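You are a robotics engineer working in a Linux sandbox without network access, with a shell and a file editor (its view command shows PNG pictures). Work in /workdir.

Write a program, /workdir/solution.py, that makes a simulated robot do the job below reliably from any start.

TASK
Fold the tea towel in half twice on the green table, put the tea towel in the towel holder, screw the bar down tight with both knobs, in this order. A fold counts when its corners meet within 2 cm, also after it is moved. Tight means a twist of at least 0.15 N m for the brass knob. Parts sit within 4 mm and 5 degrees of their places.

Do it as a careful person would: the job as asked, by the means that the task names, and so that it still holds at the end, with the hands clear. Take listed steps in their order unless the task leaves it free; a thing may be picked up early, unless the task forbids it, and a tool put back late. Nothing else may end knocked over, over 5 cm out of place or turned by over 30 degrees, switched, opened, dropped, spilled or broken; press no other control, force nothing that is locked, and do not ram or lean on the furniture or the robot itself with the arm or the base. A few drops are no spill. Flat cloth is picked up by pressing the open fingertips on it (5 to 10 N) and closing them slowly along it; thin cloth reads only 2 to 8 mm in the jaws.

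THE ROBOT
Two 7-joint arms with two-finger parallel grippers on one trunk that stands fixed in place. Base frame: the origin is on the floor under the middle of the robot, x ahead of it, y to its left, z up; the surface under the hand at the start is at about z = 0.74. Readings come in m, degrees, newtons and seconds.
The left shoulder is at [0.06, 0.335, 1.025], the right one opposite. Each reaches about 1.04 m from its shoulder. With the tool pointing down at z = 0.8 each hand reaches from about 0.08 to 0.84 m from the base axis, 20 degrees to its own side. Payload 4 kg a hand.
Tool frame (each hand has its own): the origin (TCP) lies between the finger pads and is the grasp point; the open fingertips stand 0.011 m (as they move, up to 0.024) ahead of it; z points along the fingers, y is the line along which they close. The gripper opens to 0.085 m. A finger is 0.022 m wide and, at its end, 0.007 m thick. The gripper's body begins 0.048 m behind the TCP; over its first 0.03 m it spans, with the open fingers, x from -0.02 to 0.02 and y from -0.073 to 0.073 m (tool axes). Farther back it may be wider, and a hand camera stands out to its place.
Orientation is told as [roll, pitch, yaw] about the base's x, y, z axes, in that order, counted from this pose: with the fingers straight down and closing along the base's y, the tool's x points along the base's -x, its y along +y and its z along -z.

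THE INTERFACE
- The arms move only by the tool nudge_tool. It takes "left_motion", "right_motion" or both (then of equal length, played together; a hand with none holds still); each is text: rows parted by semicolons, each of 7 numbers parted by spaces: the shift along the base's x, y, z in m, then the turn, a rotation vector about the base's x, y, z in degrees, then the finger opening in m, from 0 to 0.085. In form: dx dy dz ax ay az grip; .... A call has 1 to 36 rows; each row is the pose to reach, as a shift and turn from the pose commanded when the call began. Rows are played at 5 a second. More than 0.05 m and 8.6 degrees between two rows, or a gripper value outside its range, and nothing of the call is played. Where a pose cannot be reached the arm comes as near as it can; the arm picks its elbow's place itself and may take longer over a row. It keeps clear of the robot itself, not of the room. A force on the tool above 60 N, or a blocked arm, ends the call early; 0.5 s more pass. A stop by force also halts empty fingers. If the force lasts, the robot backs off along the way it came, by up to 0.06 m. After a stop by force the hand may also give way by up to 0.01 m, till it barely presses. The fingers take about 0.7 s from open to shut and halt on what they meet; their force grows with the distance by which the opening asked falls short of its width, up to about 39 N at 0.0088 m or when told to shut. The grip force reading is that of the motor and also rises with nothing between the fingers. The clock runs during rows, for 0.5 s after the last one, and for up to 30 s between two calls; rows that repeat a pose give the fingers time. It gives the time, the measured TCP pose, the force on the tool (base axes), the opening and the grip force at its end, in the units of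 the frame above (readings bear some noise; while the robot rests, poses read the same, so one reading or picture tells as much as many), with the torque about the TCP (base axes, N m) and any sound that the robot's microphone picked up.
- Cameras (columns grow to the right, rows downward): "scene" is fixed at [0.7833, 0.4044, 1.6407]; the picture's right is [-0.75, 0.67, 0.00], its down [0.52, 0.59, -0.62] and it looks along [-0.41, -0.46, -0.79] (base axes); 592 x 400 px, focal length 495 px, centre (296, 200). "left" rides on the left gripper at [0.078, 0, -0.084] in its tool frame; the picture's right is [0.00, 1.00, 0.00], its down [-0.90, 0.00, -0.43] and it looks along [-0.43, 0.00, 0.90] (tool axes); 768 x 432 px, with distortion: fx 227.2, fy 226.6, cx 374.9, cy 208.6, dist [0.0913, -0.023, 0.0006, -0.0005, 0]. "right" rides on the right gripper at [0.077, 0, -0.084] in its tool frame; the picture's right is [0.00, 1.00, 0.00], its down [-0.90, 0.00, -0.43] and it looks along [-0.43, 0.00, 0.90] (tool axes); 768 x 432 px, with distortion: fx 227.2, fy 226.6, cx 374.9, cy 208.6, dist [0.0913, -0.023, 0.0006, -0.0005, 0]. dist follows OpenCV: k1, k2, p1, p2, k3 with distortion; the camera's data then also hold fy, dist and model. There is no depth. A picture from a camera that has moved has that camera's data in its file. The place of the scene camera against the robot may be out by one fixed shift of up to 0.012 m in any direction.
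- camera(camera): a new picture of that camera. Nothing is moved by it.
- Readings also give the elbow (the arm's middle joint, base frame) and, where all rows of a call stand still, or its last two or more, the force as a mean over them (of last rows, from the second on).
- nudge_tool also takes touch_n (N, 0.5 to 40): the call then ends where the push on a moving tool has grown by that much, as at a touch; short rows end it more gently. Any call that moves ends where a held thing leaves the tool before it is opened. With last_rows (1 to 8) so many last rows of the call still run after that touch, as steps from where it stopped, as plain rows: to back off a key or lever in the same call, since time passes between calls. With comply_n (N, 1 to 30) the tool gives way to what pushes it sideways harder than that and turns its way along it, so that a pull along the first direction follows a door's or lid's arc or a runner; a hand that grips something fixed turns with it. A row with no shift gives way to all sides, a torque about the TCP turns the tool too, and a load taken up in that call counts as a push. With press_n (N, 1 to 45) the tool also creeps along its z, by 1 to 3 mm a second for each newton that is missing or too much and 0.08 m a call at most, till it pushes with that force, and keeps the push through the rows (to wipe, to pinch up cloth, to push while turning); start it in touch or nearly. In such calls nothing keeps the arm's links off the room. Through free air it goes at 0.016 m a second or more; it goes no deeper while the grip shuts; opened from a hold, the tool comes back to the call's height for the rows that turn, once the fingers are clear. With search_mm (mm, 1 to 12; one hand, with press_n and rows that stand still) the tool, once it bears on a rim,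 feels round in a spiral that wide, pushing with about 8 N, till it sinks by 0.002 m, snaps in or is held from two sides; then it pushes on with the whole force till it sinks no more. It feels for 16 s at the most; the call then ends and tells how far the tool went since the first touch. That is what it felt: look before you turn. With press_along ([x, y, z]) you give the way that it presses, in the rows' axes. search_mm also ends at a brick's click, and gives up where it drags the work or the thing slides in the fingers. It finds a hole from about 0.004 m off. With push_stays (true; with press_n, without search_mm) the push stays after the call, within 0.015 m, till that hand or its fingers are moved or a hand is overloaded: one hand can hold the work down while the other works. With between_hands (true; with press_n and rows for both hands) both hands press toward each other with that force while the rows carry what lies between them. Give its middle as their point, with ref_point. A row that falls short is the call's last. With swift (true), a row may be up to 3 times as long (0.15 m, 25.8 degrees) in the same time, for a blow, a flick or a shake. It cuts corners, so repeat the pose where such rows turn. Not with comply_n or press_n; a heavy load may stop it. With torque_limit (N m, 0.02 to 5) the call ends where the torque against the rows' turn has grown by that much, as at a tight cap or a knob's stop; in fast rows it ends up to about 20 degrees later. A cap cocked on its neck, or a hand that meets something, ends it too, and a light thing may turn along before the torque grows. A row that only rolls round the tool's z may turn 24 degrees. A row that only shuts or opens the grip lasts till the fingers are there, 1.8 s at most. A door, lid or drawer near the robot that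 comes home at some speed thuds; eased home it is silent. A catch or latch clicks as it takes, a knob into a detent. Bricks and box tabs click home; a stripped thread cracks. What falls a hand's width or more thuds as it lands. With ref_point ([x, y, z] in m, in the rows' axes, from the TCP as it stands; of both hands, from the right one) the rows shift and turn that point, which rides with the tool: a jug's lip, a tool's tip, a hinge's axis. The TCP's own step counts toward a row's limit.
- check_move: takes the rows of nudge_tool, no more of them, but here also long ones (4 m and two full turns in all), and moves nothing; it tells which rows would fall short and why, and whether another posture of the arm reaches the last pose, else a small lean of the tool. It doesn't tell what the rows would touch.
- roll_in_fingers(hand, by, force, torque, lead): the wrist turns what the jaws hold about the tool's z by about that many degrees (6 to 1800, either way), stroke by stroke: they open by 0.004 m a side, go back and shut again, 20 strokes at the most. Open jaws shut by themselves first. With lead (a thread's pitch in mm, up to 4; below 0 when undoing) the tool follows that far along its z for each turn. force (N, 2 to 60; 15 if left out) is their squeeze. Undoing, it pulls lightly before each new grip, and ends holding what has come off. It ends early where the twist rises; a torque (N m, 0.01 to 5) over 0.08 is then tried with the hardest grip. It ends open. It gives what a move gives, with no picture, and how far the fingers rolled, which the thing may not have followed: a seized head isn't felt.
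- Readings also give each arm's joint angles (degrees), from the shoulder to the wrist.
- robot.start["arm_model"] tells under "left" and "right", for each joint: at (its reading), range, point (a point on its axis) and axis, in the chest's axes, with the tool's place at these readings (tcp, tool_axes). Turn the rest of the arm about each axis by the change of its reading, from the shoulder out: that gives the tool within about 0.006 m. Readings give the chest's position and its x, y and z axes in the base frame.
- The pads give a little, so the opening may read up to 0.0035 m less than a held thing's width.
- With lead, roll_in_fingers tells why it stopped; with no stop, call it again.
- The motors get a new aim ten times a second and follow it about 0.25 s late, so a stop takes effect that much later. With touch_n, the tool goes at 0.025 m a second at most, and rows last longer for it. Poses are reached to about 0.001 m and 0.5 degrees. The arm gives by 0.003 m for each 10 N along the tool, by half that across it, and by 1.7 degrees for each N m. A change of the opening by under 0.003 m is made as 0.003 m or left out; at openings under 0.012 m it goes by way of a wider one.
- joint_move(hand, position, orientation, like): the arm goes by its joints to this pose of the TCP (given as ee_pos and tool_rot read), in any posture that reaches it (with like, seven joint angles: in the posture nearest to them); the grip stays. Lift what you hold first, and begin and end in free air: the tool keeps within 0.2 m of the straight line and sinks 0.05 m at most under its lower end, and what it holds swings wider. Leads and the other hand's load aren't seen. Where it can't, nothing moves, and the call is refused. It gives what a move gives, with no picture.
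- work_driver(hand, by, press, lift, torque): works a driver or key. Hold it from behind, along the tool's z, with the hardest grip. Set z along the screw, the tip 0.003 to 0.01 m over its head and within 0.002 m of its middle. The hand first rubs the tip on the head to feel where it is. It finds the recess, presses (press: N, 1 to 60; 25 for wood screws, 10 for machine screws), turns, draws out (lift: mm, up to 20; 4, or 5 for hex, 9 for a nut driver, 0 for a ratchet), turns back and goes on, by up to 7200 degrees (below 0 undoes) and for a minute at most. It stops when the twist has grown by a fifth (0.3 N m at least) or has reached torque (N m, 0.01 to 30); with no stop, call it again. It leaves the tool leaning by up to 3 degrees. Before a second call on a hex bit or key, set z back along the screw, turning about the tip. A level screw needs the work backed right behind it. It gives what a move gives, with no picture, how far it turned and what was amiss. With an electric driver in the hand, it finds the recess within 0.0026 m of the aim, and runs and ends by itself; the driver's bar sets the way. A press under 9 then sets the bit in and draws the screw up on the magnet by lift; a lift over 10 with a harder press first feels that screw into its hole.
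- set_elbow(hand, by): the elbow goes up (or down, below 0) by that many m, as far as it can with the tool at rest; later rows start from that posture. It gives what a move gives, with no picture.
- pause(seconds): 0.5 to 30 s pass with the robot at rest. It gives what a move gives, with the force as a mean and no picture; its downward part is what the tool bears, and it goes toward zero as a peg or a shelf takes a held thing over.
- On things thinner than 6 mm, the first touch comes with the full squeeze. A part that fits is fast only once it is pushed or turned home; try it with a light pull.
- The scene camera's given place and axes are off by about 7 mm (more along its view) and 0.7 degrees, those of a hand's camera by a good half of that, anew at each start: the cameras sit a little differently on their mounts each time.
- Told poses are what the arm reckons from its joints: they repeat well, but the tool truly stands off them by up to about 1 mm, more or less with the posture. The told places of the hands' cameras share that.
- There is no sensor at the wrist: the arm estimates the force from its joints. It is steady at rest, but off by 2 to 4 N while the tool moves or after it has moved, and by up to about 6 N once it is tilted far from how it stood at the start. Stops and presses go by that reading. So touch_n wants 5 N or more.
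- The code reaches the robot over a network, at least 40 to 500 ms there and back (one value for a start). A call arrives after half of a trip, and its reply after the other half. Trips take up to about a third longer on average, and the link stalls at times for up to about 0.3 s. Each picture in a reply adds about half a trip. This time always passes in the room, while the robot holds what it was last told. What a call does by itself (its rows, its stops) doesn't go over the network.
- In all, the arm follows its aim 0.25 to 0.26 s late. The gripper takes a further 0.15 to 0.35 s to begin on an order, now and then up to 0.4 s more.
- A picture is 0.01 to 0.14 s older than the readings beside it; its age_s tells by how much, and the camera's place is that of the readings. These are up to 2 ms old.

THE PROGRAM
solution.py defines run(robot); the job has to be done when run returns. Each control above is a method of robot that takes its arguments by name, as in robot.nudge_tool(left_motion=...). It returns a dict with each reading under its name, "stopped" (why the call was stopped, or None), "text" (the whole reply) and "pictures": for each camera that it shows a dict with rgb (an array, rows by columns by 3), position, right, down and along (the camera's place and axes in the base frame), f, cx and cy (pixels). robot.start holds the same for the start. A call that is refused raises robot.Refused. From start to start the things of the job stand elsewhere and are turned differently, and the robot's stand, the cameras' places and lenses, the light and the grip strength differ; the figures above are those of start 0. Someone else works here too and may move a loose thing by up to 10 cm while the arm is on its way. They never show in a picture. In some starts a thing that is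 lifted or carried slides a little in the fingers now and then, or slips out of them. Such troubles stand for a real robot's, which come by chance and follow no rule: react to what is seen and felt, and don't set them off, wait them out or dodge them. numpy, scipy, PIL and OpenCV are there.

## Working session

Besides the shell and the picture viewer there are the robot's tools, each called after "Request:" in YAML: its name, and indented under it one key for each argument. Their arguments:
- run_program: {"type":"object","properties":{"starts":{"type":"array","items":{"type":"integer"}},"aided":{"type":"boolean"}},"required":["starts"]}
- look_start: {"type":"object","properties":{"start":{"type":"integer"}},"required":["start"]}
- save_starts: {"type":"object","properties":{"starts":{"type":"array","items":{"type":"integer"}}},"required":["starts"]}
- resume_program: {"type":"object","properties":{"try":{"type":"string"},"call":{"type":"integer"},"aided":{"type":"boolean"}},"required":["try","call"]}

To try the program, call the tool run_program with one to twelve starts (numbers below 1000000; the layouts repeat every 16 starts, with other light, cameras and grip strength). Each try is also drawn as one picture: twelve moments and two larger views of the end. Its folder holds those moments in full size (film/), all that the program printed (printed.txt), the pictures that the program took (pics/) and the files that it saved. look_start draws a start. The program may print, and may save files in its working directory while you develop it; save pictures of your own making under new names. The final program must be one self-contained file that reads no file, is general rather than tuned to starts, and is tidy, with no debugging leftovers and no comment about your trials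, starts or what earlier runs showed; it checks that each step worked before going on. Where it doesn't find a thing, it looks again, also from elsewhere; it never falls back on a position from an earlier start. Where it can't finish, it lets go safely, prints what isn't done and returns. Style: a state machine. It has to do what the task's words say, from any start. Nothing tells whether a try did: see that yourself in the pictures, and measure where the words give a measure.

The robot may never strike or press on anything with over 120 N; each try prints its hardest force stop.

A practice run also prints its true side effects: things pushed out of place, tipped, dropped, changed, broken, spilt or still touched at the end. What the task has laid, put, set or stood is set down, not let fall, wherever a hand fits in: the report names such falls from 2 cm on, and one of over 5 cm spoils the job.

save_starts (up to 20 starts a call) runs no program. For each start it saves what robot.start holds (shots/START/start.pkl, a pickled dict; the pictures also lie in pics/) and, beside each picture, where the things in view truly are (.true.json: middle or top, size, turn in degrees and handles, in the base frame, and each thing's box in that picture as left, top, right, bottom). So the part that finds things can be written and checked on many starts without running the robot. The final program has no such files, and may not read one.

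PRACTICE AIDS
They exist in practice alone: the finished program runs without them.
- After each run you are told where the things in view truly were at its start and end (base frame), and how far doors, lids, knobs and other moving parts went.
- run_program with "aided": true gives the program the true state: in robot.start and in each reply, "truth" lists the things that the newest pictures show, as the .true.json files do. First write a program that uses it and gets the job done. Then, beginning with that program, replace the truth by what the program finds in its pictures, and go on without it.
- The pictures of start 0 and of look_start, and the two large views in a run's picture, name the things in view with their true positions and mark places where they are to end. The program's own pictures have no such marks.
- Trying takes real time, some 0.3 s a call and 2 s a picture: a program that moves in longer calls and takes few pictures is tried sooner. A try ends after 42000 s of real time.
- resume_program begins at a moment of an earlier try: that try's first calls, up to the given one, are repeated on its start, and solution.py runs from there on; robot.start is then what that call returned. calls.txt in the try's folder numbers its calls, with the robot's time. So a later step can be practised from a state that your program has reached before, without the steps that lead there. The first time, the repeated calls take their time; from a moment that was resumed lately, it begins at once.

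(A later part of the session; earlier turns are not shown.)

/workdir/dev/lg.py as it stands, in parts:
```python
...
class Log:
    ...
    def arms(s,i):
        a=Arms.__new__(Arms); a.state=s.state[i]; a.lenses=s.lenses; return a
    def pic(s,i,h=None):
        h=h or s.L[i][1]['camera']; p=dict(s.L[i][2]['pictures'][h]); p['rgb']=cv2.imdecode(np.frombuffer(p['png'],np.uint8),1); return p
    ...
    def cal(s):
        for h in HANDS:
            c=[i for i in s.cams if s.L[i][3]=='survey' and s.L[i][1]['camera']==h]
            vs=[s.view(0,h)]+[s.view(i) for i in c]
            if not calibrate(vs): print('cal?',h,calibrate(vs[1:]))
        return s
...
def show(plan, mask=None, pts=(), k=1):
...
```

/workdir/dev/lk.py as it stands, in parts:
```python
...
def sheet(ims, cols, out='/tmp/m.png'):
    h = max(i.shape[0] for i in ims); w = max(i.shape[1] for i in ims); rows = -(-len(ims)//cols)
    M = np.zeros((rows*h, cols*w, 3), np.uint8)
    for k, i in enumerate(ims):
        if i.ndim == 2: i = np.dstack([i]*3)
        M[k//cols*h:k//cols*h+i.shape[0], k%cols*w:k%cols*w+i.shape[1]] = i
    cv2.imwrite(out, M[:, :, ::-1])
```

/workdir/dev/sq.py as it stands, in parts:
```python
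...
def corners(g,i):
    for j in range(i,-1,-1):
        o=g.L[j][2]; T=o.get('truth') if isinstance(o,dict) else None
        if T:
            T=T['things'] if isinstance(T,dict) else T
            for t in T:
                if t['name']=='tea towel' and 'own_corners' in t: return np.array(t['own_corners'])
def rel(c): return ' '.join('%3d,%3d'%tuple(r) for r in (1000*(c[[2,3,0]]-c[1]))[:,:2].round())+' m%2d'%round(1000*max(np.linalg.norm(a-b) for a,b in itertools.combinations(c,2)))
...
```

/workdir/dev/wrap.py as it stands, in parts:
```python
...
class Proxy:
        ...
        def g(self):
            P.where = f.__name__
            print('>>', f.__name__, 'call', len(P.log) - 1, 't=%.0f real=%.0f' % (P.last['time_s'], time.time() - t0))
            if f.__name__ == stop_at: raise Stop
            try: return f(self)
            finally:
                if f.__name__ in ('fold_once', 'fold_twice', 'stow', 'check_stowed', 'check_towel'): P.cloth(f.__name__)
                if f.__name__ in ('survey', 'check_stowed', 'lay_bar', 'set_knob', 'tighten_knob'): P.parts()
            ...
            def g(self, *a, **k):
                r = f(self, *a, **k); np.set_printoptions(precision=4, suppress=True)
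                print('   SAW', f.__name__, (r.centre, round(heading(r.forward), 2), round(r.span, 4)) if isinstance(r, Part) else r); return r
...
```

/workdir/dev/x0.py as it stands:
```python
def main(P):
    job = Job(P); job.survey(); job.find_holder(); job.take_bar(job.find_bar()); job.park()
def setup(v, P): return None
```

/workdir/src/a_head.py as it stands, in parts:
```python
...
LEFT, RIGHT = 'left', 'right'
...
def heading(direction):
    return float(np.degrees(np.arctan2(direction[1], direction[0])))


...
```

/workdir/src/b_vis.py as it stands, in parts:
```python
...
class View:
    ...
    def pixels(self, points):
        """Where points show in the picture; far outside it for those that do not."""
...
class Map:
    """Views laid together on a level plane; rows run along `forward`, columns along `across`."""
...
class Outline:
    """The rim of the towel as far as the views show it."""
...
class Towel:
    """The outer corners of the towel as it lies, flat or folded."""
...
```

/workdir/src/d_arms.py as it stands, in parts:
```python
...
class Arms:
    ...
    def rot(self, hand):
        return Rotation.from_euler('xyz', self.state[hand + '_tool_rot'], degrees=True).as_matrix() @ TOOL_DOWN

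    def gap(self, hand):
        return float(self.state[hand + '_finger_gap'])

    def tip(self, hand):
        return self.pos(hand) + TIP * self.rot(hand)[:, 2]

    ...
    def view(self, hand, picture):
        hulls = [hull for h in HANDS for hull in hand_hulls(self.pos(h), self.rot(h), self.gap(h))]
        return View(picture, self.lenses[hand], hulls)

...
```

```bash
cd /workdir; cat > /tmp/a.py <<'E'
import sys; sys.argv=['x']
exec(open('/workdir/dev/sq.py').read().split("if __name__")[0])
for d in sorted(glob.glob('/workdir/runs/02[347]_start*')):
    run=d.split('/')[-1]; g=Log(run)
    nud=[i for i,l in enumerate(g.L) if l[3]=='check_stowed' and l[0]=='nudge_tool' and 'press_n' in l[1]]
    for i in nud:
        a=g.arms(i); b=g.arms(i+1); c=corners(g,i-2); e=corners(g,i+1)
        print(run.ljust(11),'c1y',int(1000*(c[1,1]+.265)),rel(c),'tip',(1000*(a.tip(RIGHT)-c[1])).round().astype(int),'Fz%.1f'%g.L[i][2]['right_ft_force'][2],'stroke',(1000*(b.tip(RIGHT)-a.tip(RIGHT)))[:2].round().astype(int),'->',rel(e),'dc1',(1000*(e[1]-c[1]))[:2].round().astype(int))
E
python3 /tmp/a.py
```

```text
023_start1  c1y 96   1,  1   4,  2   3,-13 m15 tip [-32 -46   4] Fz1.5 stroke [0 9] ->   1,  1   4,  2   2,-10 m12 dc1 [0 0]
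023_start1  c1y 96   1,  1   4,  2   2,-10 m12 tip [-32 -42   3] Fz2.2 stroke [0 8] ->   1,  1   4,  2   3, -6 m10 dc1 [0 0]
023_start10 c1y 98   1,  0   3,  0 -11,-26 m30 tip [-43 -63   4] Fz3.1 stroke [12 23] ->   1,  0   3,  1   1,-10 m18 dc1 [0 0]
023_start2  c1y 100   0,  0   7,  0   1,-19 m20 tip [-29 -57   3] Fz2.8 stroke [ 3 17] ->   0,  0   7,  0   6, -7 m11 dc1 [0 0]
023_start4  c1y 91   2,  0   8, -1   8,-11 m14 tip [-28 -42   4] Fz3.0 stroke [-2  8] ->   2,  0   8,  0   7, -7 m11 dc1 [0 0]
023_start5  c1y 97   2, -1   8, -1   9,-12 m16 tip [-26 -44   3] Fz2.9 stroke [-1 10] ->   2, -1   8, -1   8, -8 m13 dc1 [0 0]
023_start6  c1y 96   2,  0   3,  0  -9,-32 m34 tip [-39 -69   3] Fz2.4 stroke [ 9 29] ->   2,  2   4,  2   2, -9 m12 dc1 [0 0]
023_start6  c1y 96   2,  2   4,  2   2, -9 m12 tip [-28 -46   3] Fz2.8 stroke [1 9] ->   2,  2   4,  2   1, -6 m10 dc1 [0 0]
023_start8  c1y 97   0,  2   3,  4  -2,-17 m22 tip [-34 -49   3] Fz3.3 stroke [ 4 18] ->  -2,  5   0,  5   0, -6 m17 dc1 [0 0]
023_start9  c1y 93   0,  0   0,  1   4,-28 m29 tip [-27 -62   4] Fz2.5 stroke [-4 25] ->   0,  0  -3,  9  -2, -6 m15 dc1 [0 0]
023_start9  c1y 93   0,  0  -3,  9  -2, -6 m15 tip [-33 -40   5] Fz2.9 stroke [-1 11] ->   0,  0  -4,  9  -3, -3 m12 dc1 [0 0]
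023_start9  c1y 93   0,  0  -4,  9  -3, -3 m12 tip [-34 -35   4] Fz2.9 stroke [ 1 10] ->   0,  1  -4,  9  -2,  2 m12 dc1 [0 0]
024_start12 c1y 97   2, -1   6, -1   8,-12 m15 tip [-27 -44   4] Fz3.7 stroke [-2  9] ->   2, -1   6, -1   8, -9 m13 dc1 [0 0]
024_start13 c1y 98   1,  0   3,  2  -1,-12 m15 tip [-33 -43   4] Fz3.6 stroke [2 9] ->   1,  0   3,  2   2, -8 m10 dc1 [0 0]
024_start14 c1y 95   2,  0   6,  0   7,-12 m15 tip [-26 -45   4] Fz3.4 stroke [-2 10] ->   2,  0   6,  0   7, -6 m11 dc1 [0 0]
024_start15 c1y 98  -3,  2  -4,  3 -15,-22 m27 tip [-44 -57   3] Fz3.3 stroke [12 23] ->  -1,  4  -2,  4  -2, -6 m16 dc1 [0 0]
024_start33 c1y 87   1,  1   4,  1   5,-10 m13 tip [-30 -43   3] Fz3.0 stroke [-1  9] ->   1,  1   4,  2   4, -5 m 9 dc1 [0 0]
024_start34 c1y 102   1,  0   1,  1 -13,-28 m33 tip [-39 -64  -5] Fz3.2 stroke [10 26] ->   3,  0   4, 11  -3, -5 m20 dc1 [0 0]
024_start34 c1y 102   3,  0   4, 11  -3, -5 m20 tip [-30 -41  -3] Fz3.1 stroke [ 5 15] ->   3,  0   6, 14   4,  2 m27 dc1 [0 0]
024_start34 c1y 102   3,  0   6, 14   4,  2 m27 tip [-24 -31  -3] Fz3.2 stroke [2 9] ->   2,  0   3, 15   6,  3 m30 dc1 [1 0]
024_start35 c1y 100   0,  0   3,  1  -2,-14 m20 tip [-33 -47   3] Fz3.3 stroke [ 3 10] ->   0,  0   4,  1   4, -7 m14 dc1 [0 0]
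024_start36 c1y 98  15,-15  15,  4  22,-17 m28 tip [ -8 -53   4] Fz3.1 stroke [-6 20] ->  14,-13   9,  7  16,  1 m32 dc1 [0 0]
024_start37 c1y 102   1,  0   5,  1  -4,-16 m21 tip [-34 -52  -8] Fz2.9 stroke [ 5 15] ->   2,  0   5,  2   3, -6 m 9 dc1 [0 0]
024_start39 c1y 96   0,  0   4,  2   1,-11 m13 tip [-32 -44   4] Fz2.8 stroke [2 9] ->   0,  0   4,  3   3, -7 m10 dc1 [0 0]
027_start0  c1y 74   0,  2   2,  4   0,-10 m14 tip [-37 -40   3] Fz4.1 stroke [2 9] ->   0,  2   2,  5   1, -4 m 9 dc1 [0 0]
027_start1  c1y 91   1, -1   1, -2   1,-31 m31 tip [-33 -61   3] Fz2.3 stroke [-1 26] ->   0, -1   1, -1   0,-13 m15 dc1 [0 0]
027_start1  c1y 91   0, -1   1, -1   0,-13 m15 tip [-35 -43   2] Fz3.8 stroke [0 8] ->   0,  0   1,  0   0,-12 m14 dc1 [0 0]
027_start11 c1y 84   1,  0   3,  1  13,-33 m36 tip [-26 -59   3] Fz1.7 stroke [-8 25] ->   1,  2   2,  6   5, -9 m15 dc1 [-1  0]
027_start11 c1y 84   1,  2   2,  6   5, -9 m15 tip [-30 -39   3] Fz4.1 stroke [-1 10] ->   1,  2   2,  6   4, -5 m11 dc1 [0 0]
027_start2  c1y 80   3, -2   7, -2  16,-38 m42 tip [-24 -66   4] Fz1.9 stroke [-7 31] ->   3, -1   5,  4   8,-11 m15 dc1 [0 0]
027_start2  c1y 80   3, -1   5,  4   8,-11 m15 tip [-28 -44   4] Fz3.0 stroke [ 0 11] ->   3, -1   5,  4   8,-10 m14 dc1 [0 0]
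027_start2  c1y 80   3, -1   5,  4   8,-10 m14 tip [-28 -42   4] Fz2.9 stroke [ 1 11] ->   3, -1   5,  4   9, -9 m14 dc1 [0 0]
027_start3  c1y 83   1,  0   4,  1   8,-28 m30 tip [-26 -59   4] Fz2.9 stroke [-5 24] ->   1,  1  -3, 17   3, -5 m23 dc1 [0 0]
027_start3  c1y 83   1,  1  -3, 17   3, -5 m23 tip [-32 -35   4] Fz2.9 stroke [-4 17] ->   1,  1  -4, 19  -2, 10 m20 dc1 [0 0]
027_start32 c1y 68   1,  2   3,  9  -5, -6 m17 tip [-38 -37   3] Fz3.7 stroke [ 5 12] ->   1,  2   4, 10   1,  2 m11 dc1 [0 0]
027_start4  c1y 81   1, -1   2, -2  -2,-36 m37 tip [-38 -65   3] Fz3.8 stroke [ 3 32] ->   1,  1   1,  5   1, -9 m14 dc1 [0 0]
027_start4  c1y 81   1,  1   1,  5   1, -9 m14 tip [-35 -39   3] Fz3.6 stroke [-1  9] ->   2,  1   2,  6   1, -3 m 9 dc1 [-1  0]
027_start5  c1y 87   3,  0   6,  1   4,-16 m18 tip [-31 -48   3] Fz3.0 stroke [ 2 11] ->   3,  0   6,  3   7, -8 m12 dc1 [0 0]
027_start6  c1y 78   2, -1   5,  0   1,-27 m28 tip [-33 -60   3] Fz3.2 stroke [ 2 24] ->   0, 10   2, 15   3, -7 m22 dc1 [0 0]
027_start6  c1y 78   0, 10   2, 15   3, -7 m22 tip [-31 -39   4] Fz2.4 stroke [-1 19] ->   0, 10   2, 15  -1, 10 m16 dc1 [0 0]
027_start7  c1y 81  -1,  0  -1,  3  -9,-32 m36 tip [-46 -60   4] Fz2.4 stroke [ 7 31] ->  -1,  1   0,  4  -3, -7 m11 dc1 [0 0]
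027_start7  c1y 81  -1,  1   0,  4  -3, -7 m11 tip [-41 -36   3] Fz2.7 stroke [1 8] ->  -1,  1   0,  5  -2, -3 m 8 dc1 [0 0]
027_start8  c1y 83   2, -3   4, -3   8,-32 m34 tip [-26 -63   3] Fz3.4 stroke [-4 28] ->  -3, 10  -1, 12   4, -5 m18 dc1 [0 0]
027_start8  c1y 83  -3, 10  -1, 12   4, -5 m18 tip [-29 -37   5] Fz2.9 stroke [-4 15] ->  -3, 10  -1, 12   0,  3 m13 dc1 [0 0]
027_start9  c1y 82   0,  0   4,  0   0,-29 m30 tip [-32 -58   3] Fz3.9 stroke [ 3 24] ->  -1,  9   3, 13   1, -9 m23 dc1 [-1  0]
027_start9  c1y 82  -1,  9   3, 13   1, -9 m23 tip [-33 -37   4] Fz3.0 stroke [ 3 17] ->  -1, 10   3, 15   1,  2 m17 dc1 [0 0]
027_start9  c1y 82  -1, 10   3, 15   1,  2 m17 tip [-31 -27   4] Fz3.2 stroke [0 9] ->  -1, 10   3, 16   2,  5 m18 dc1 [0 0]
```

```bash
cd /workdir; cat > /tmp/a.py <<'E'
import sys; sys.argv=['x']
exec(open('/workdir/dev/sq.py').read().split("if __name__")[0])
ims=[]
for run in ('027_start0','027_start2','027_start8','024_start33'):
    g=Log(run).cal()
    c=[i for i in g.cams if g.L[i][3]=='stow' and g.L[i][1]['camera']=='left']
    for i in c[:2]:
        v=g.view(i); u,w=v.pixels(g.arms(i).tip(RIGHT)+np.array([0.02,.04,-.03])); u,w=int(u),int(w)
        im=cv2.copyMakeBorder(g.pic(i)['rgb'],100,100,100,100,0)[w+100-95:w+100+95,u+100-95:u+100+95]; ims.append(cv2.resize(im,None,fx=2,fy=2,interpolation=cv2.INTER_CUBIC))
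    c=[i for i in g.cams if g.L[i][3]=='check_stowed']
    ims.append(cv2.resize(show(Map([g.view(c[3])],np.array([.515,-.265,.75]),(.15,.15))),(380,380)))
    ims.append(cv2.resize(show(Map([g.view(c[-1])],np.array([.58,-.22,.75]),(.07,.07),step=.0005)),(380,380)))
sheet(ims,4)
E
python3 /tmp/a.py
```

```text
(no output)
```

View /tmp/m.png

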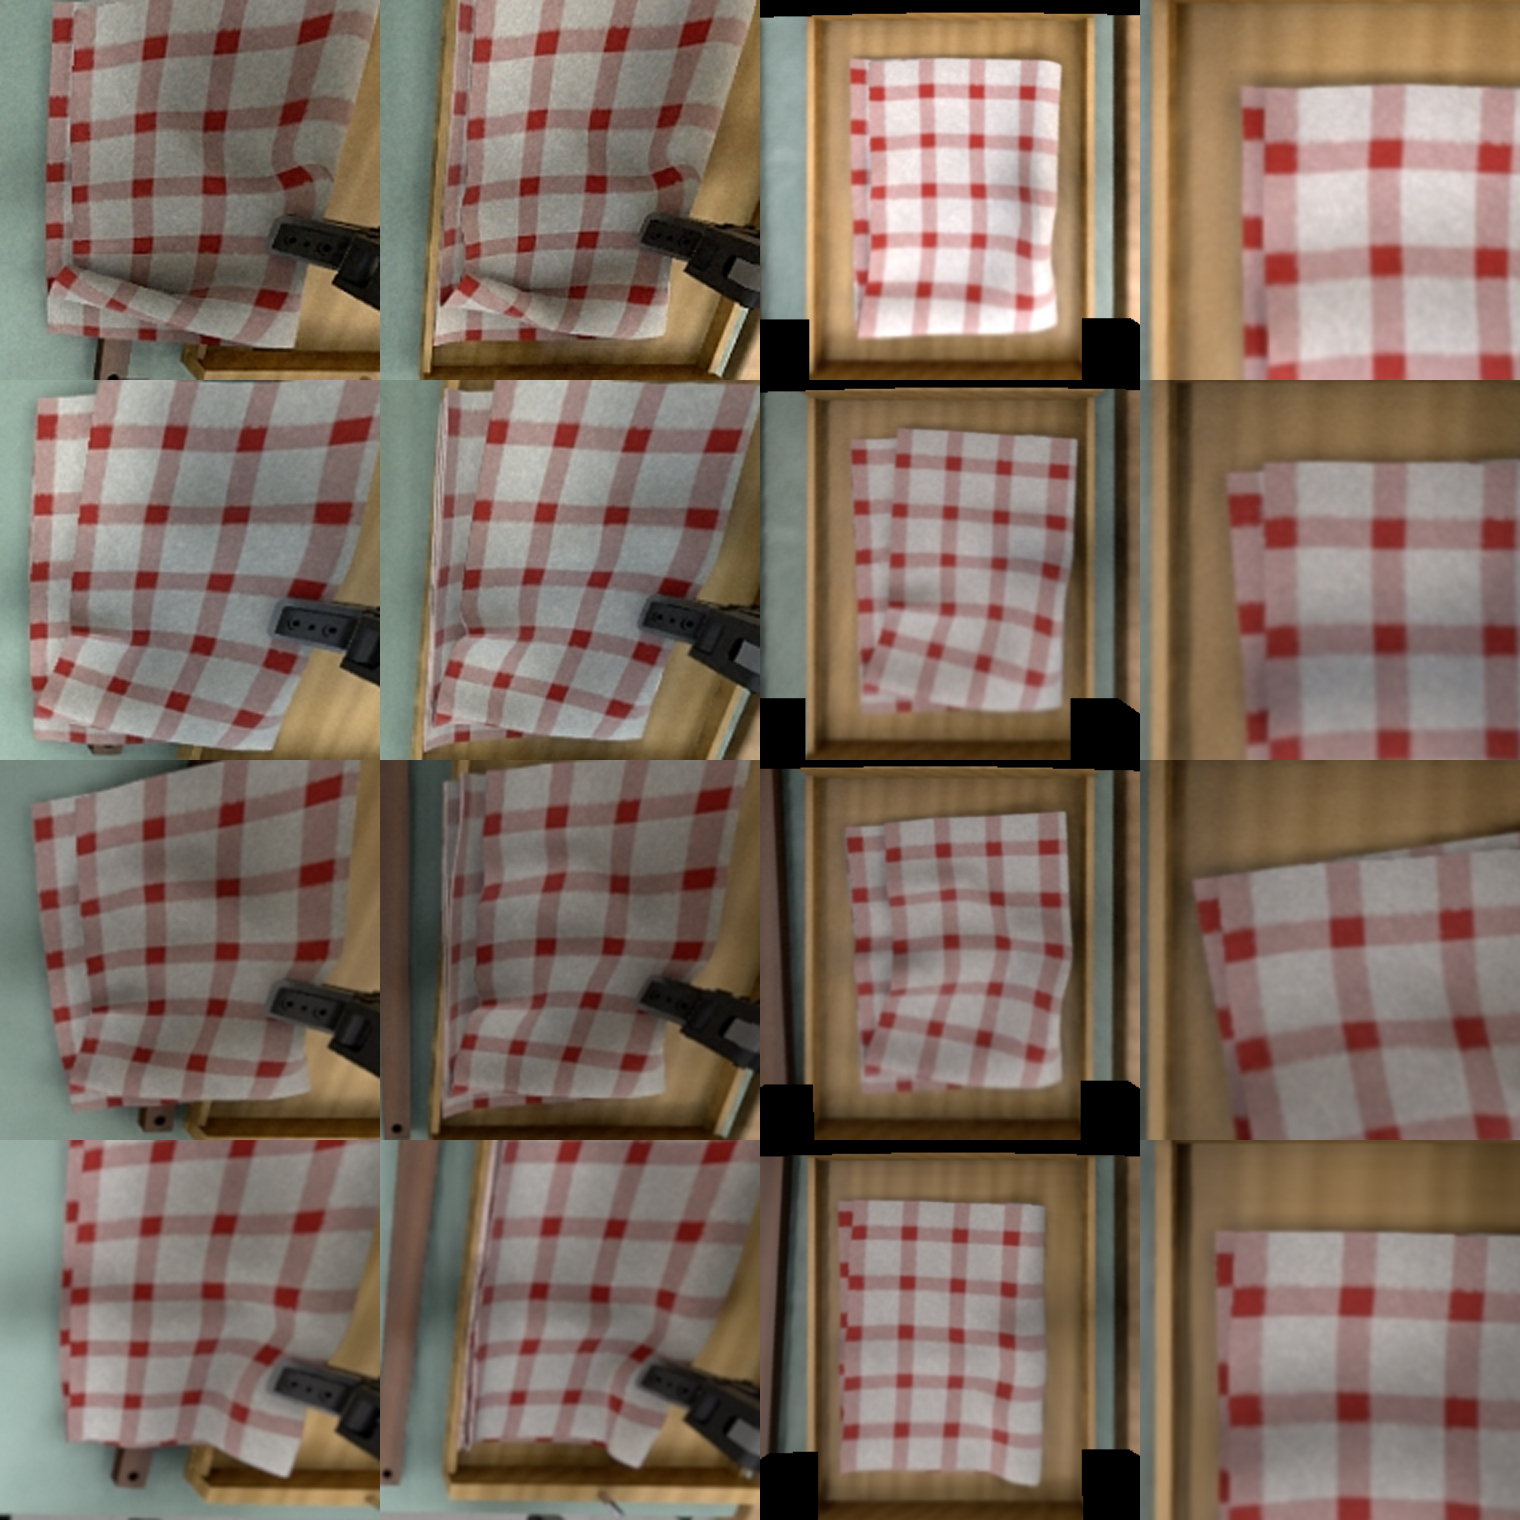

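```bash
cd /workdir; grep -n -i "share\|frac" dev/e*.py dev/x0.py dev/p*.py dev/t*.py dev/r*.py | cut -c1-200 | head -30; ls -la --time-style=full-iso dev/e*.py | awk '{print $5,$7,$9}' | cut -c1-60; grep -h "^variant\|^V\b" runs/01[3-9]_start*/printed.txt | cut -c1-150 | head -70
```

```text
dev/r2.py:29:    arms.play({h: [tip_pose(arms.tip(h) + t * (0.06 * UP - SIDE[h] * 0.02 * lf), rot) for t in shares(4)] for h in HANDS})
1122 09:56:26.518296827 dev/e1.py
3995 12:56:27.254669067 dev/e10.py
9621 13:35:23.266749576 dev/e11.py
10227 14:23:44.596658758 dev/e12.py
12152 14:54:16.047880911 dev/e13.py
1463 10:00:46.062305772 dev/e2.py
1545 10:13:46.674332675 dev/e3.py
2196 10:19:58.134345477 dev/e4.py
5875 10:31:15.074368807 dev/e5.py
5962 10:53:24.783713756 dev/e6.py
7729 11:21:35.383410111 dev/e7.py
8989 11:45:36.515676622 dev/e8.py
8707 12:17:03.161260162 dev/e9.py
176 20:59:34.215668084 dev/ed.py
variant 0 old 0.3 0.03
variant 1 up 0.3 0.03
variant 10 axis 0.3 0.025
variant 11 level 0.3 0.025
variant 2 axis 0.3 0.03
variant 3 level 0.3 0.03
variant 4 old 0.25 0.03
variant 5 up 0.25 0.03
variant 6 axis 0.25 0.03
variant 7 level 0.25 0.03
variant 8 old 0.3 0.025
variant 9 up 0.3 0.025
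variant 0 0.018
variant 1 0.018
variant 10 0.028
variant 11 0.028
variant 2 0.018
variant 3 0.018
variant 4 0.018
variant 5 0.018
variant 6 0.028
variant 7 0.028
variant 8 0.028
variant 9 0.028
variant 0
variant 1
variant 10
variant 11
variant 2
variant 3
variant 4
variant 5
variant 6
variant 7
variant 8
variant 9
variant 1
variant 0
variant 1
variant 10
variant 11
variant 2
variant 3
variant 4
variant 5
variant 6
variant 7
variant 8
variant 9
variant 0
variant 1
variant 10
variant 11
variant 2
variant 3
variant 4
variant 5
variant 6
variant 7
variant 8
variant 9
```

```bash
cd /workdir; for r in 007 008 009 010 011 012 013 014; do echo "== $r"; grep -h -i "^variant\|^start\|^mode\|^V " runs/${r}_start*/printed.txt 2>/dev/null | cut -c1-100 | tr '\n' ';' | cut -c1-500; echo; done; grep -n -i "def move_in\|def stow\|def carry\|def put\|fr=\|fr =\|frac\|0\.3\b" dev/e1[0-3].py dev/e[89].py | cut -c1-220 | head -30
```

```text
== 007
variant 0 0.03 3 1;variant 1 0.03 8 1;variant 10 0.035 12 1;variant 11 0.04 5 0;variant 12 0.03 5 1;variant 2 0.035 5 1;variant 4 0.025 5 1;variant 5 0.04 8 1;variant 6 0.035 5 -1;variant 7 0.03 5 0;variant 8 0.07 4 1;variant 9 0.035 2 1;

== 008
variant 0 D 4 0.04 0.018;variant 1 D 5 0.04 0.036;variant 10 A 6 0.04 0.018;variant 11 A 5 0.06 0.036;variant 12 A 6 0.03 0.018;variant 2 D 6 0.04 0.018;variant 4 D 7 0.04 0.036;variant 5 D 4 0.06 0.036;variant 6 D 5 0.06 0.018;variant 7 D 6 0.06 0.036;variant 8 D 7 0.06 0.018;variant 9 A 5 0.04 0.036;

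== 009
variant 0 S 6 0.03 0.036;variant 1 S 5 0.03 0.036;variant 10 A 5 0.027 0.036;variant 11 A 6 0.024 0.036;variant 12 A 5 0.033 0.036;variant 2 S 6 0.025 0.036;variant 4 S 6 0.035 0.036;variant 5 S 5 0.045 0.036;variant 6 S 6 0.02 0.036;variant 7 H 6 0.03 0.036;variant 8 H 5 0.027 0.036;variant 9 A 6 0.03 0.036;

== 010
variant 0 3 0.035 16 0.5 F;variant 1 3 0.045 16 0.5 P;variant 10 5 0.05 16 0.5 P;variant 11 12 0.035 40 0.5 F;variant 12 5 0.035 16 0.15 F;variant 2 3 0.06 16 0.5 F;variant 4 5 0.035 16 0.3 P;variant 5 5 0.035 16 0.7 F;variant 6 5 0.035 16 0.5 P;variant 7 8 0.04 30 0.5 F;variant 8 3 0.035 4 0.5 P;variant 9 5 0.04 16 0.5 F;

== 011
variant 0 (0, 0) 0 (0, 0) 1.0;variant 2 (0, 0.0015) 0 (0.002, 0) 0.8;variant 4 (0.003, 0) 0 (0, 0.004) 1.25;variant 7 (0, 0) 0.8 (0.001, 0.001) 1.0;

== 012
variant 0 0.03 pat 0.3 8 0.035;variant 1 0.04 pat 0.3 12 0.035;variant 10 0.045 pat2 0.3 10 0.035;variant 11 0.04 pat 0.3 10 0.035;variant 2 0.03 hover 0.35 8 0.035;variant 3 0.04 hover 0.35 5 0.035;variant 4 0.03 pat2 0.25 14 0.035;variant 5 0.04 pat2 0.3 8 0.04;variant 6 0.03 pat 0.3 8 0.04;variant 7 0.04 hover 0.3 8 0.03;variant 8 0.045 pat 0.35 8 0.04;variant 9 0.045 hover 0.25 10 0.04;

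== 013
variant 0 old 0.3 0.03;variant 1 up 0.3 0.03;variant 10 axis 0.3 0.025;variant 11 level 0.3 0.025;variant 2 axis 0.3 0.03;variant 3 level 0.3 0.03;variant 4 old 0.25 0.03;variant 5 up 0.25 0.03;variant 6 axis 0.25 0.03;variant 7 level 0.25 0.03;variant 8 old 0.3 0.025;variant 9 up 0.3 0.025;

== 014
variant 0 0.018;variant 1 0.018;variant 10 0.028;variant 11 0.028;variant 2 0.018;variant 3 0.018;variant 4 0.018;variant 5 0.018;variant 6 0.028;variant 7 0.028;variant 8 0.028;variant 9 0.028;

dev/e13.py:139:    i1 = (0.018, 0.028)[v//6]; i2 = 0.028; fr = 0.32; pre = 8
dev/e8.py:142:        o = b.play({h: [pose(p[h]+ui*0.08*t+UP*(L+0.05)*t, u, 16+(TH[h]-16)*t*t*0.3, Q[h]) for t in np.linspace(0,1,11)[1:]] for h in hs})
```

```bash
cd /workdir; for s in 5 12 4 9; do echo "== $s"; tail -22 runs/010_start$s/printed.txt | grep -v '^\.\.\.' | cut -c1-210 | tail -12; done; grep -n -A42 "variant" dev/e10.py | sed -n 1,60p | cut -c1-200
```

```text
== 5
     left [0.6199, 0.2498, 0.9] [0.0, 0.0, -179.9] F [-0.3, -1.4, -1.4] gap 0.0853 0.1 q [10, 42, 5, 73, -3, 66, -6]
     right [0.5613, -0.3307, 0.8901] [0.2, 0.0, -179.9] F [0.7, 0.9, -1.1] gap 0.0196 0.0 q [24, 38, 40, 90, -27, 62, 23]
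   PUT corners [[0.649, -0.224, 0.762], [0.633, -0.172, 0.749], [0.636, -0.173, 0.75], [0.638, -0.171, 0.754]] top 0.771 {'centre': [0.53, -0.248, 0.752], 'lies_open': 0.28}
[[0.411, -0.317, 0.754], [0.621, -0.352, 0.749], [0.638, -0.171, 0.754], [0.421, -0.163, 0.76]]
[32] pressed t=91.1 real=903
     left [0.6198, 0.2498, 0.9001] [0.0, 0.0, -179.9] F [-0.6, -1.9, -0.7] gap 0.0853 0.0 q [10, 42, 5, 73, -3, 66, -6]
     right [0.5984, -0.204, 0.7733] [1.7, 0.0, -179.9] F [-0.9, 0.5, 5.4] gap 0.0712 0.9 q [33, 54, 35, 83, -33, 54, 10]
   FIXED corners [[0.649, -0.224, 0.762], [0.633, -0.172, 0.749], [0.636, -0.173, 0.75], [0.638, -0.171, 0.754]] top 0.771 {'centre': [0.53, -0.248, 0.752], 'lies_open': 0.28}
[37] pressed t=104.0 real=994
     left [0.6198, 0.2498, 0.9001] [0.0, 0.0, -179.9] F [-0.5, 0.3, -1.7] gap 0.0853 0.0 q [10, 42, 5, 73, -3, 66, -6]
     right [0.5983, -0.2037, 0.7735] [1.9, 0.2, -179.9] F [-1.4, 0.2, 5.2] gap 0.0708 1.4 q [33, 54, 35, 83, -33, 53, 10]
   FIXED corners [[0.649, -0.224, 0.762], [0.633, -0.172, 0.749], [0.636, -0.173, 0.75], [0.638, -0.171, 0.754]] top 0.771 {'centre': [0.53, -0.248, 0.752], 'lies_open': 0.28}
== 12
   shut corners [[0.59, 0.185, 0.749], [0.593, 0.186, 0.741], [0.596, 0.184, 0.742], [0.594, 0.192, 0.75]] top 0.761 {'centre': [0.487, 0.117, 0.744], 'lies_open': 0.26}
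   top3 corners [[0.568, 0.164, 0.748], [0.572, 0.167, 0.741], [0.575, 0.166, 0.742], [0.57, 0.173, 0.748]] top 0.812 {'centre': [0.495, 0.071, 0.755], 'lies_open': 0.23}
   over corners [[0.553, -0.032, 0.745], [0.556, -0.029, 0.741], [0.559, -0.029, 0.742], [0.553, -0.023, 0.743]] top 0.817 {'centre': [0.491, -0.132, 0.768], 'lies_open': 0.23}
[27] laid3 t=77.7 real=811
     left [0.6597, 0.1195, 0.8601] [-0.3, -0.3, -179.7] F [-1.7, -0.8, 1.2] gap 0.0851 0.1 q [13, 55, -16, 55, 14, 72, -27]
     right [0.4409, -0.3689, 0.7886] [-25.1, -0.4, 180.0] F [1.5, 2.6, 0.3] gap 0.0043 38.6 q [14, 55, 60, 113, -66, 78, 82]
   laid3 corners [[0.565, -0.187, 0.756], [0.566, -0.18, 0.749], [0.569, -0.181, 0.75], [0.564, -0.176, 0.757]] top 0.785 {'centre': [0.496, -0.285, 0.755], 'lies_open': 0.24}
[28] released t=81.2 real=847
     left [0.6597, 0.1193, 0.8598] [-0.3, -0.3, -179.7] F [-2.2, -1.3, 0.7] gap 0.0851 0.1 q [13, 55, -16, 54, 14, 72, -27]
     right [0.4399, -0.3676, 0.891] [0.2, 0.5, -180.0] F [0.0, 0.9, 1.1] gap 0.0201 0.1 q [46, 46, 84, 114, -50, 69, 59]
   PUT corners [[0.566, -0.187, 0.756], [0.566, -0.18, 0.749], [0.569, -0.181, 0.75], [0.564, -0.177, 0.757]] top 0.784 {'centre': [0.496, -0.286, 0.753], 'lies_open': 0.25}
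[[0.381, -0.247, 0.749], [0.416, -0.381, 0.782], [0.62, -0.329, 0.754], [0.564, -0.177, 0.757]]
== 4
   shut corners [[0.589, 0.19, 0.748], [0.594, 0.188, 0.741], [0.596, 0.186, 0.742], [0.594, 0.195, 0.747]] top 0.769 {'centre': [0.487, 0.123, 0.744], 'lies_open': 0.25}
   top3 corners [[0.591, 0.152, 0.748], [0.597, 0.15, 0.741], [0.599, 0.148, 0.742], [0.595, 0.157, 0.746]] top 0.813 {'centre': [0.506, 0.07, 0.757], 'lies_open': 0.23}
   over corners [[0.601, -0.063, 0.747], [0.606, -0.064, 0.741], [0.608, -0.066, 0.742], [0.605, -0.059, 0.742]] top 0.817 {'centre': [0.511, -0.141, 0.768], 'lies_open': 0.24}
[27] laid3 t=84.8 real=892
     left [0.6597, 0.1197, 0.8604] [0.1, -0.1, -179.9] F [2.2, 0.6, -0.2] gap 0.0852 0.0 q [13, 55, -16, 55, 14, 72, -27]
     right [0.4732, -0.3326, 0.7879] [-25.2, -0.1, 179.9] F [0.5, 0.5, -0.7] gap 0.0048 31.9 q [0, 44, 27, 110, -53, 56, 63]
   laid3 corners [[0.599, -0.171, 0.756], [0.6, -0.167, 0.749], [0.603, -0.169, 0.75], [0.6, -0.165, 0.755]] top 0.785 {'centre': [0.511, -0.254, 0.755], 'lies_open': 0.25}
[28] released t=89.3 real=931
     left [0.6597, 0.1196, 0.8603] [0.1, -0.1, -179.9] F [1.6, 0.2, 0.2] gap 0.0852 0.0 q [13, 55, -16, 55, 14, 72, -27]
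     right [0.473, -0.3309, 0.8903] [0.2, 0.2, 179.8] F [0.6, 0.3, -0.6] gap 0.0204 0.0 q [35, 31, 51, 108, -29, 55, 29]
   PUT corners [[0.6, -0.172, 0.756], [0.6, -0.167, 0.749], [0.603, -0.169, 0.75], [0.6, -0.165, 0.755]] top 0.779 {'centre': [0.511, -0.255, 0.752], 'lies_open': 0.26}
[[0.39, -0.199, 0.749], [0.412, -0.347, 0.766], [0.622, -0.324, 0.751], [0.6, -0.165, 0.755]]
== 9
     left [0.6203, 0.2498, 0.8999] [0.1, -0.1, 179.9] F [0.8, -0.3, -0.1] gap 0.0853 0.1 q [15, 42, 13, 73, -10, 66, -1]
     right [0.5187, -0.3307, 0.8909] [-0.2, 0.0, 180.0] F [1.7, -0.1, -0.1] gap 0.0195 0.0 q [-33, 41, -54, 96, 37, 62, -32]
   PUT corners [[0.623, -0.207, 0.754], [0.61, -0.172, 0.749], [0.615, -0.176, 0.75], [0.611, -0.172, 0.758]] top 0.777 {'centre': [0.517, -0.262, 0.752], 'lies_open': 0.27}
[[0.399, -0.192, 0.749], [0.415, -0.35, 0.752], [0.622, -0.344, 0.764], [0.611, -0.172, 0.758]]
[32] pressed t=83.8 real=798
     left [0.6203, 0.2498, 0.9] [0.1, -0.1, 179.9] F [1.0, 0.6, 0.4] gap 0.0853 0.1 q [15, 42, 13, 73, -10, 66, -1]
     right [0.5758, -0.2047, 0.7738] [2.1, 0.2, -179.8] F [-0.6, 0.2, 5.4] gap 0.0707 0.1 q [-9, 57, -43, 86, 46, 56, -49]
   FIXED corners [[0.623, -0.207, 0.754], [0.61, -0.172, 0.749], [0.615, -0.176, 0.75], [0.611, -0.172, 0.758]] top 0.777 {'centre': [0.517, -0.262, 0.752], 'lies_open': 0.27}
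[37] pressed t=94.2 real=854
     left [0.6203, 0.2498, 0.9] [0.1, -0.1, 179.9] F [1.0, 0.8, 0.7] gap 0.0853 0.0 q [15, 42, 13, 73, -10, 66, -1]
     right [0.5752, -0.204, 0.7743] [2.3, -0.2, 179.7] F [-1.0, -2.5, 5.5] gap 0.0699 0.2 q [-8, 56, -42, 86, 45, 57, -48]
   FIXED corners [[0.623, -0.207, 0.754], [0.61, -0.172, 0.749], [0.615, -0.176, 0.75], [0.611, -0.172, 0.758]] top 0.777 {'centre': [0.517, -0.262, 0.752], 'lies_open': 0.27}
29:    b = Bot(robot); v = variant(robot); h = 'right'
30-    off, dyaw, koff, lead = {0:((0,0),0,(0,0),1.0),2:((0,.0015),0,(.002,0),0.8),4:((.003,0),0,(0,.004),1.25),7:((0,0),0.8,(.001,.001),1.0)}[v]
31:    print('variant', v, off, dyaw, koff, lead)
32-    print([l for l in robot.start['text'].split('\n') if 'allow' in l], [j['range'] for j in robot.start['arm_model']['right']['joints']] if 'joints' in robot.start['arm_model']['right'] else list(
33-    bar = b.things('holder bar')[0]; knobs = [t['centre'] for t in b.things('brass knob')]
34-    roll_home(b)
35-    Ql = Rx(-35) @ rpy(0,0,180)
36-    b.go(left=(A(0.50,0.02,0.93), Ql, 0.085))
37-    yaw = (bar['yaw']+90) % 180-90; Q = rpy(0,0,180+yaw); c = A(*bar['centre'][:2], 0.767)
38-    b.go(right=(c+UP*0.08, Q, 0.045)); b.go(step=0.02, right=(c, Q, 0.045))
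39-    b.play({h: [(b.pos(h), b.rot(h), g) for g in (0.03,0.02,0,0)]}); rs(b, 'bar held'); tr(b, 'holder bar')
40-    b.go(step=0.02, right=(c+UP*0.09, Q, 0))
41-    Q = rpy(0,0,180+dyaw); c = A(0.515+off[0], -0.265+off[1], 0.805+0.027+0.008)
42-    b.go(right=(c+UP*0.01, Q, 0)); b.go(right=(c, Q, 0)); b.cam('left'); b.cam('right'); rs(b, 'over'); tr(b, 'holder bar')
43-    b.go(step=0.005, right=(c-UP*0.06, Q, 0), touch_n=7); rs(b, 'down'); tr(b, 'holder bar')
44-    if b.pos(h)[2] > 0.82:
45-        b.play({h: b.line(h, n=6)}, press_n=8, search_mm=5); rs(b, 'searched'); tr(b, 'holder bar')
46-        b.go(step=0.005, right=(b.pos(h)-UP*0.05, b.rot(h), 0), touch_n=7); rs(b, 'down'); tr(b, 'holder bar')
47-    b.play({h: [(b.pos(h), b.rot(h), g) for g in (0.03,0.04,0.04)]}); b.go(step=0.02, right=(b.pos(h)+UP*0.08, b.rot(h), 0.04)); b.cam('left'); b.cam('right'); tr(b, 'holder bar')
48-    for k, sx in zip(knobs, (0.373, 0.657)):
49-        Q = rpy(0,0,180); c = A(k[0], k[1], 0.767)
50-        b.go(right=(A(k[0]-0.03, k[1], 0.87), Q, 0.04)); b.go(right=(c+UP*0.03, Q, 0.04)); b.go(step=0.015, right=(c, Q, 0.04))
51-        b.play({h: [(b.pos(h), b.rot(h), g) for g in (0.03,0.02,0,0)]}); rs(b, 'knob held'); tr(b, 'brass knob')
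52-        b.go(step=0.02, right=(c+A(-0.02,0,0.09), Q, 0))
53-        c = A(sx+koff[0], -0.265+koff[1], 0.805+0.027+0.005)
54-        b.go(right=(c+UP*0.02, Q, 0)); b.go(right=(c, Q, 0)); b.cam('right'); rs(b, 'over'); tr(b, 'brass knob')
55-        b.go(step=0.004, right=(c-UP*0.025, Q, 0), touch_n=5); rs(b, 'down'); tr(b, 'brass knob')
56-        b.play({h: b.line(h, n=6)}, press_n=8, search_mm=6); rs(b, 'searched'); tr(b, 'brass knob')
57-        for i in range(6):
58-            o = robot.roll_in_fingers(hand=h, by=720 if i == 0 else 1800, force=15, torque=0.25, lead=lead); note(b, o); rs(b, 'rolled'); tr(b, 'brass knob')
59-            if 'tight' in o['text'] or 'twist' in o['text'] or o['stopped']: break
60-        b.go(step=0.02, right=(b.pos(h)+UP*0.07, b.rot(h), 0.04)); b.cam('right'); b.cam('left')
```

```bash
cd /workdir; for s in 0 1 2 3 4 5 6 7 8 9 10 11; do echo -n "$(grep -h ^variant runs/013_start$s/printed.txt): "; grep -h "shut corners\|over corners\|PUT corners" runs/013_start$s/printed.txt | tail -3 | python3 -c "
import sys,re,numpy as np
for l in sys.stdin:
    c=np.array(eval(re.search(r'corners (\[\[.*?\]\])',l).group(1))); print(l.split()[0],(1000*(c[0]-c[1]))[:2].round().astype(int),(1000*(c[1]-[.515,-.265,0]))[:2].round().astype(int),end=' | ')
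print()"; done; cat > /tmp/a.py <<'E'
import sys; sys.argv=['x']
exec(open('/workdir/dev/sq.py').read().split("if __name__")[0])
for d in sorted(glob.glob('/workdir/runs/02[34]_start*')):
    run=d.split('/')[-1]; g=Log(run)
    nud=[i for i,l in enumerate(g.L) if l[3]=='stow' and l[0]=='nudge_tool' and 'right_motion' in l[1]]
    if not nud: continue
    k=[n for n,i in enumerate(nud) if 'press_n' in g.L[i][1]][0]
    g.cal(); c=[i for i in g.cams if g.L[i][3]=='check_stowed']
    t=Towel(Outline([g.view(c[3])],np.array([.515,-.265,.75]),(.22,.24),True))
    print(run.ljust(12),'gap',[round(1000*g.arms(i).gap(RIGHT),1) for i in nud[k+1:k+3]],'top',[int(round(1000*(corners(g,i)[0,1]-corners(g,i)[1,1]))) for i in nud[k:]],'hand yaw',[int(round(heading(g.arms(i).rot(RIGHT)[:,0]))) for i in nud[k+3:k+7]],'tipy',int(1000*(g.arms(nud[-2]).tip(RIGHT)[1]+.265)),'yaw L %.0f R %.0f'%(heading(t.far[LEFT]-t.near[LEFT]),heading(t.far[RIGHT]-t.near[RIGHT])),(1000*(t.corners[:,:2]-[.515,-.265])).round().astype(int).tolist())
E
python3 /tmp/a.py | sed 's/, /,/g'
```

```text
variant 0 old 0.3 0.03: shut [ -4 -12] [122 437] | over [  1 -30] [ 99 258] | PUT [  9 -39] [94 95] | 
variant 1 up 0.3 0.03: shut [  0 -17] [114 408] | over [-10 -21] [109 210] | PUT [ -4 -27] [93 95] | 
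variant 2 axis 0.3 0.03: shut [ -8 -18] [119 410] | over [-11 -17] [ 88 256] | PUT [ -6 -31] [97 97] | 
variant 3 level 0.3 0.03: shut [ 6 -9] [117 416] | over [ 6 -8] [101 234] | PUT [  9 -14] [100  88] | 
variant 4 old 0.25 0.03: shut [  -8 -277] [116 528] | shut [-1 19] [111 395] | over [-1 19] [111 395] | 
variant 5 up 0.25 0.03: shut [ -1 -14] [124 417] | over [  5 -24] [ 69 264] | PUT [  8 -29] [ 86 102] | 
variant 6 axis 0.25 0.03: shut [-17 -16] [140 411] | over [-10 -25] [ 63 276] | PUT [ -8 -33] [94 95] | 
variant 7 level 0.25 0.03: shut [-5 -2] [115 415] | over [-4 -6] [ 79 257] | PUT [ 1 -5] [ 91 102] | 
variant 8 old 0.3 0.025: shut [ 7 -6] [114 417] | over [ 6 -6] [ 99 238] | PUT [ 9 -9] [94 91] | 
variant 9 up 0.3 0.025: shut [-6  2] [111 397] | over [-7  3] [107 398] | PUT [-7  3] [107 398] | 
variant 10 axis 0.3 0.025: shut [-12 -17] [121 420] | over [ -5 -35] [ 88 273] | PUT [ -2 -39] [102  94] | 
variant 11 level 0.3 0.025: shut [   0 -315] [285 505] | shut [ -10 -278] [114 528] | shut [ -3 -13] [116 409] | 
023_start0   gap [6.1,4.5] top [-7,-7,-6,-7,-7,-17,-12,-12] hand yaw [-7,-22,-22,-22] tipy -56 yaw L 9 R 7 [[-115,-86],[108,-59],[83,102],[-122,69]]
023_start1   gap [8.0,6.4] top [-7,-7,-10,-11,-13,-16,-13,-13] hand yaw [-7,-14,-14,-20] tipy -47 yaw L 3 R 2 [[-115,-74],[103,-65],[94,97],[-116,87]]
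023_start10  gap [7.9,2.6] top [-11,-13,-23,-26,-25,-23,-27,-26] hand yaw [-7,-22,-22,-22] tipy -69 yaw L 10 R 6 [[-97,-90],[112,-66],[86,98],[-124,60]]
023_start11  gap [8.3,6.4] top [-6,-5,-5,-5,-7,-8,-7,-10] hand yaw [-7,-12,-12,-14] tipy -42 yaw L 1 R 1 [[-113,-69],[106,-67],[99,94],[-107,90]]Traceback (most recent call last):
  File "/tmp/a.py", line 9, in <module>
    t=Towel(Outline([g.view(c[3])],np.array([.515,-.265,.75]),(.22,.24),True))
  File "<string>", line 289, in __init__
  File "<string>", line 268, in corner
Trouble: a corner of the towel is hidden
```

```bash
cd /workdir; sed -i 's/    t=Towel(Outline(\[g.view(c\[3\])\],np.array(\[.515,-.265,.75\]),(.22,.24),True))/    c=[i for i in c if abs(g.arms(i).pos(RIGHT)[2]-.93)<.005]\n    try: t=Towel(Outline([g.view(c[0])],np.array([.515,-.265,.75]),(.22,.24),True))\n    except Trouble as e: print(run,e); continue/' /tmp/a.py; python3 /tmp/a.py | sed 's/, /,/g'
```

```text
023_start0   gap [6.1,4.5] top [-7,-7,-6,-7,-7,-17,-12,-12] hand yaw [-7,-22,-22,-22] tipy -56 yaw L 9 R 7 [[-115,-86],[108,-59],[83,102],[-122,69]]
023_start1   gap [8.0,6.4] top [-7,-7,-10,-11,-13,-16,-13,-13] hand yaw [-7,-14,-14,-20] tipy -47 yaw L 3 R 2 [[-115,-74],[103,-65],[94,97],[-116,87]]
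023_start10  gap [7.9,2.6] top [-11,-13,-23,-26,-25,-23,-27,-26] hand yaw [-7,-22,-22,-22] tipy -69 yaw L 10 R 6 [[-97,-90],[112,-66],[86,98],[-124,60]]
023_start11  gap [8.3,6.4] top [-6,-5,-5,-5,-7,-8,-7,-10] hand yaw [-7,-12,-12,-14] tipy -42 yaw L 1 R 1 [[-113,-69],[106,-67],[99,94],[-107,90]]
023_start2 a corner of the towel is hidden
023_start3   gap [5.9,5.6] top [2,1,2,0,-3,-4,-5,-5] hand yaw [-7,-8,-9,-11] tipy -46 yaw L 2 R 0 [[-115,-73],[105,-72],[106,94],[-111,88]]
023_start4   gap [8.0,4.8] top [-6,-7,-8,-5,-8,-8,-11,-11] hand yaw [-7,-10,-11,-11] tipy -38 yaw L -0 R -0 [[-120,-68],[103,-69],[108,91],[-109,92]]
023_start5   gap [9.6,4.8] top [-9,-8,-7,-6,-9,-7,-10,-12] hand yaw [-7,-16,-15,-17] tipy -43 yaw L 3 R 2 [[-125,-73],[104,-63],[92,97],[-113,86]]
023_start6   gap [4.1,2.4] top [-7,-15,-22,-29,-29,-32,-33,-32] hand yaw [-7,-22,-22,-22] tipy -80 yaw L 10 R 6 [[-104,-99],[112,-74],[82,96],[-129,57]]
023_start7   gap [4.7,4.3] top [-8,-9,-8,-6,-8,-19,-10,-11] hand yaw [-7,-15,-16,-22] tipy -48 yaw L 4 R 3 [[-118,-78],[106,-64],[96,95],[-117,82]]
023_start8   gap [7.6,4.3] top [-1,-2,-9,-14,-15,-15,-18,-17] hand yaw [-7,-14,-14,-18] tipy -44 yaw L 6 R 3 [[-110,-77],[106,-65],[92,104],[-118,82]]
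023_start9   gap [3.9,3.6] top [-6,-9,-15,-25,-25,-25,-31,-28] hand yaw [-7,-18,-18,-22] tipy -61 yaw L 6 R 4 [[-98,-92],[116,-77],[98,96],[-117,71]]
024_start12  gap [7.9,4.3] top [-9,-9,-10,-10,-4,-9,-11,-12] hand yaw [-7,-10,-10,-12] tipy -37 yaw L -0 R -1 [[-118,-62],[106,-66],[103,96],[-98,96]]
024_start13  gap [6.3,6.3] top [-7,-8,-9,-11,-12,-17,-13,-12] hand yaw [-7,-20,-20,-22] tipy -48 yaw L 5 R 3 [[-109,-75],[110,-62],[95,103],[-114,83]]
024_start14  gap [7.6,4.0] top [-8,-8,-6,-7,-2,-6,-10,-12] hand yaw [-7,-15,-15,-16] tipy -41 yaw L 2 R 1 [[-123,-69],[103,-65],[93,96],[-106,89]]
024_start15  gap [6.8,2.5] top [-2,-4,-10,-20,-15,-21,-23,-22] hand yaw [-7,-22,-21,-22] tipy -74 yaw L 11 R 9 [[-96,-92],[115,-59],[77,104],[-115,68]]
024_start33  gap [6.0,4.4] top [-3,-3,-3,-3,-6,-5,-8,-10] hand yaw [-7,-13,-13,-13] tipy -39 yaw L 1 R -1 [[-126,-72],[100,-75],[102,89],[-112,87]]
024_start34  gap [2.0,2.0] top [-6,-13,-19,-25,-24,-26,-28,-28] hand yaw [-7,-22,-22,-22] tipy -79 yaw L 13 R 10 [[-100,-93],[112,-54],[67,108],[-122,65]]
024_start35  gap [4.8,4.4] top [-8,-10,-11,-12,-11,-18,-14,-14] hand yaw [-7,-19,-19,-22] tipy -55 yaw L 7 R 6 [[-108,-80],[110,-58],[84,103],[-115,80]]
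cal? right True
024_start36  gap [7.2,4.8] top [-7,-7,-8,-7,-13,-10,-16,-17] hand yaw [-7,-22,-22,-22] tipy -57 yaw L 10 R 6 [[-104,-87],[118,-62],[94,106],[-124,67]]
024_start37  gap [8.4,5.6] top [-8,-9,-19,-21,-21,-23,-18,-16] hand yaw [-7,-22,-22,-22] tipy -45 yaw L 8 R 7 [[-112,-81],[104,-56],[82,109],[-122,78]]
024_start38  gap [5.3,4.8] top [-6,-6,-6,-5,-7,-6,-8,-8] hand yaw [-7,-12,-12,-13] tipy -47 yaw L 2 R 3 [[-115,-79],[104,-69],[102,92],[-118,83]]
024_start39  gap [8.7,5.3] top [-5,-5,-6,-7,-11,-12,-10,-11] hand yaw [-7,-16,-16,-21] tipy -46 yaw L 4 R 3 [[-107,-75],[110,-63],[89,99],[-104,84]]
```

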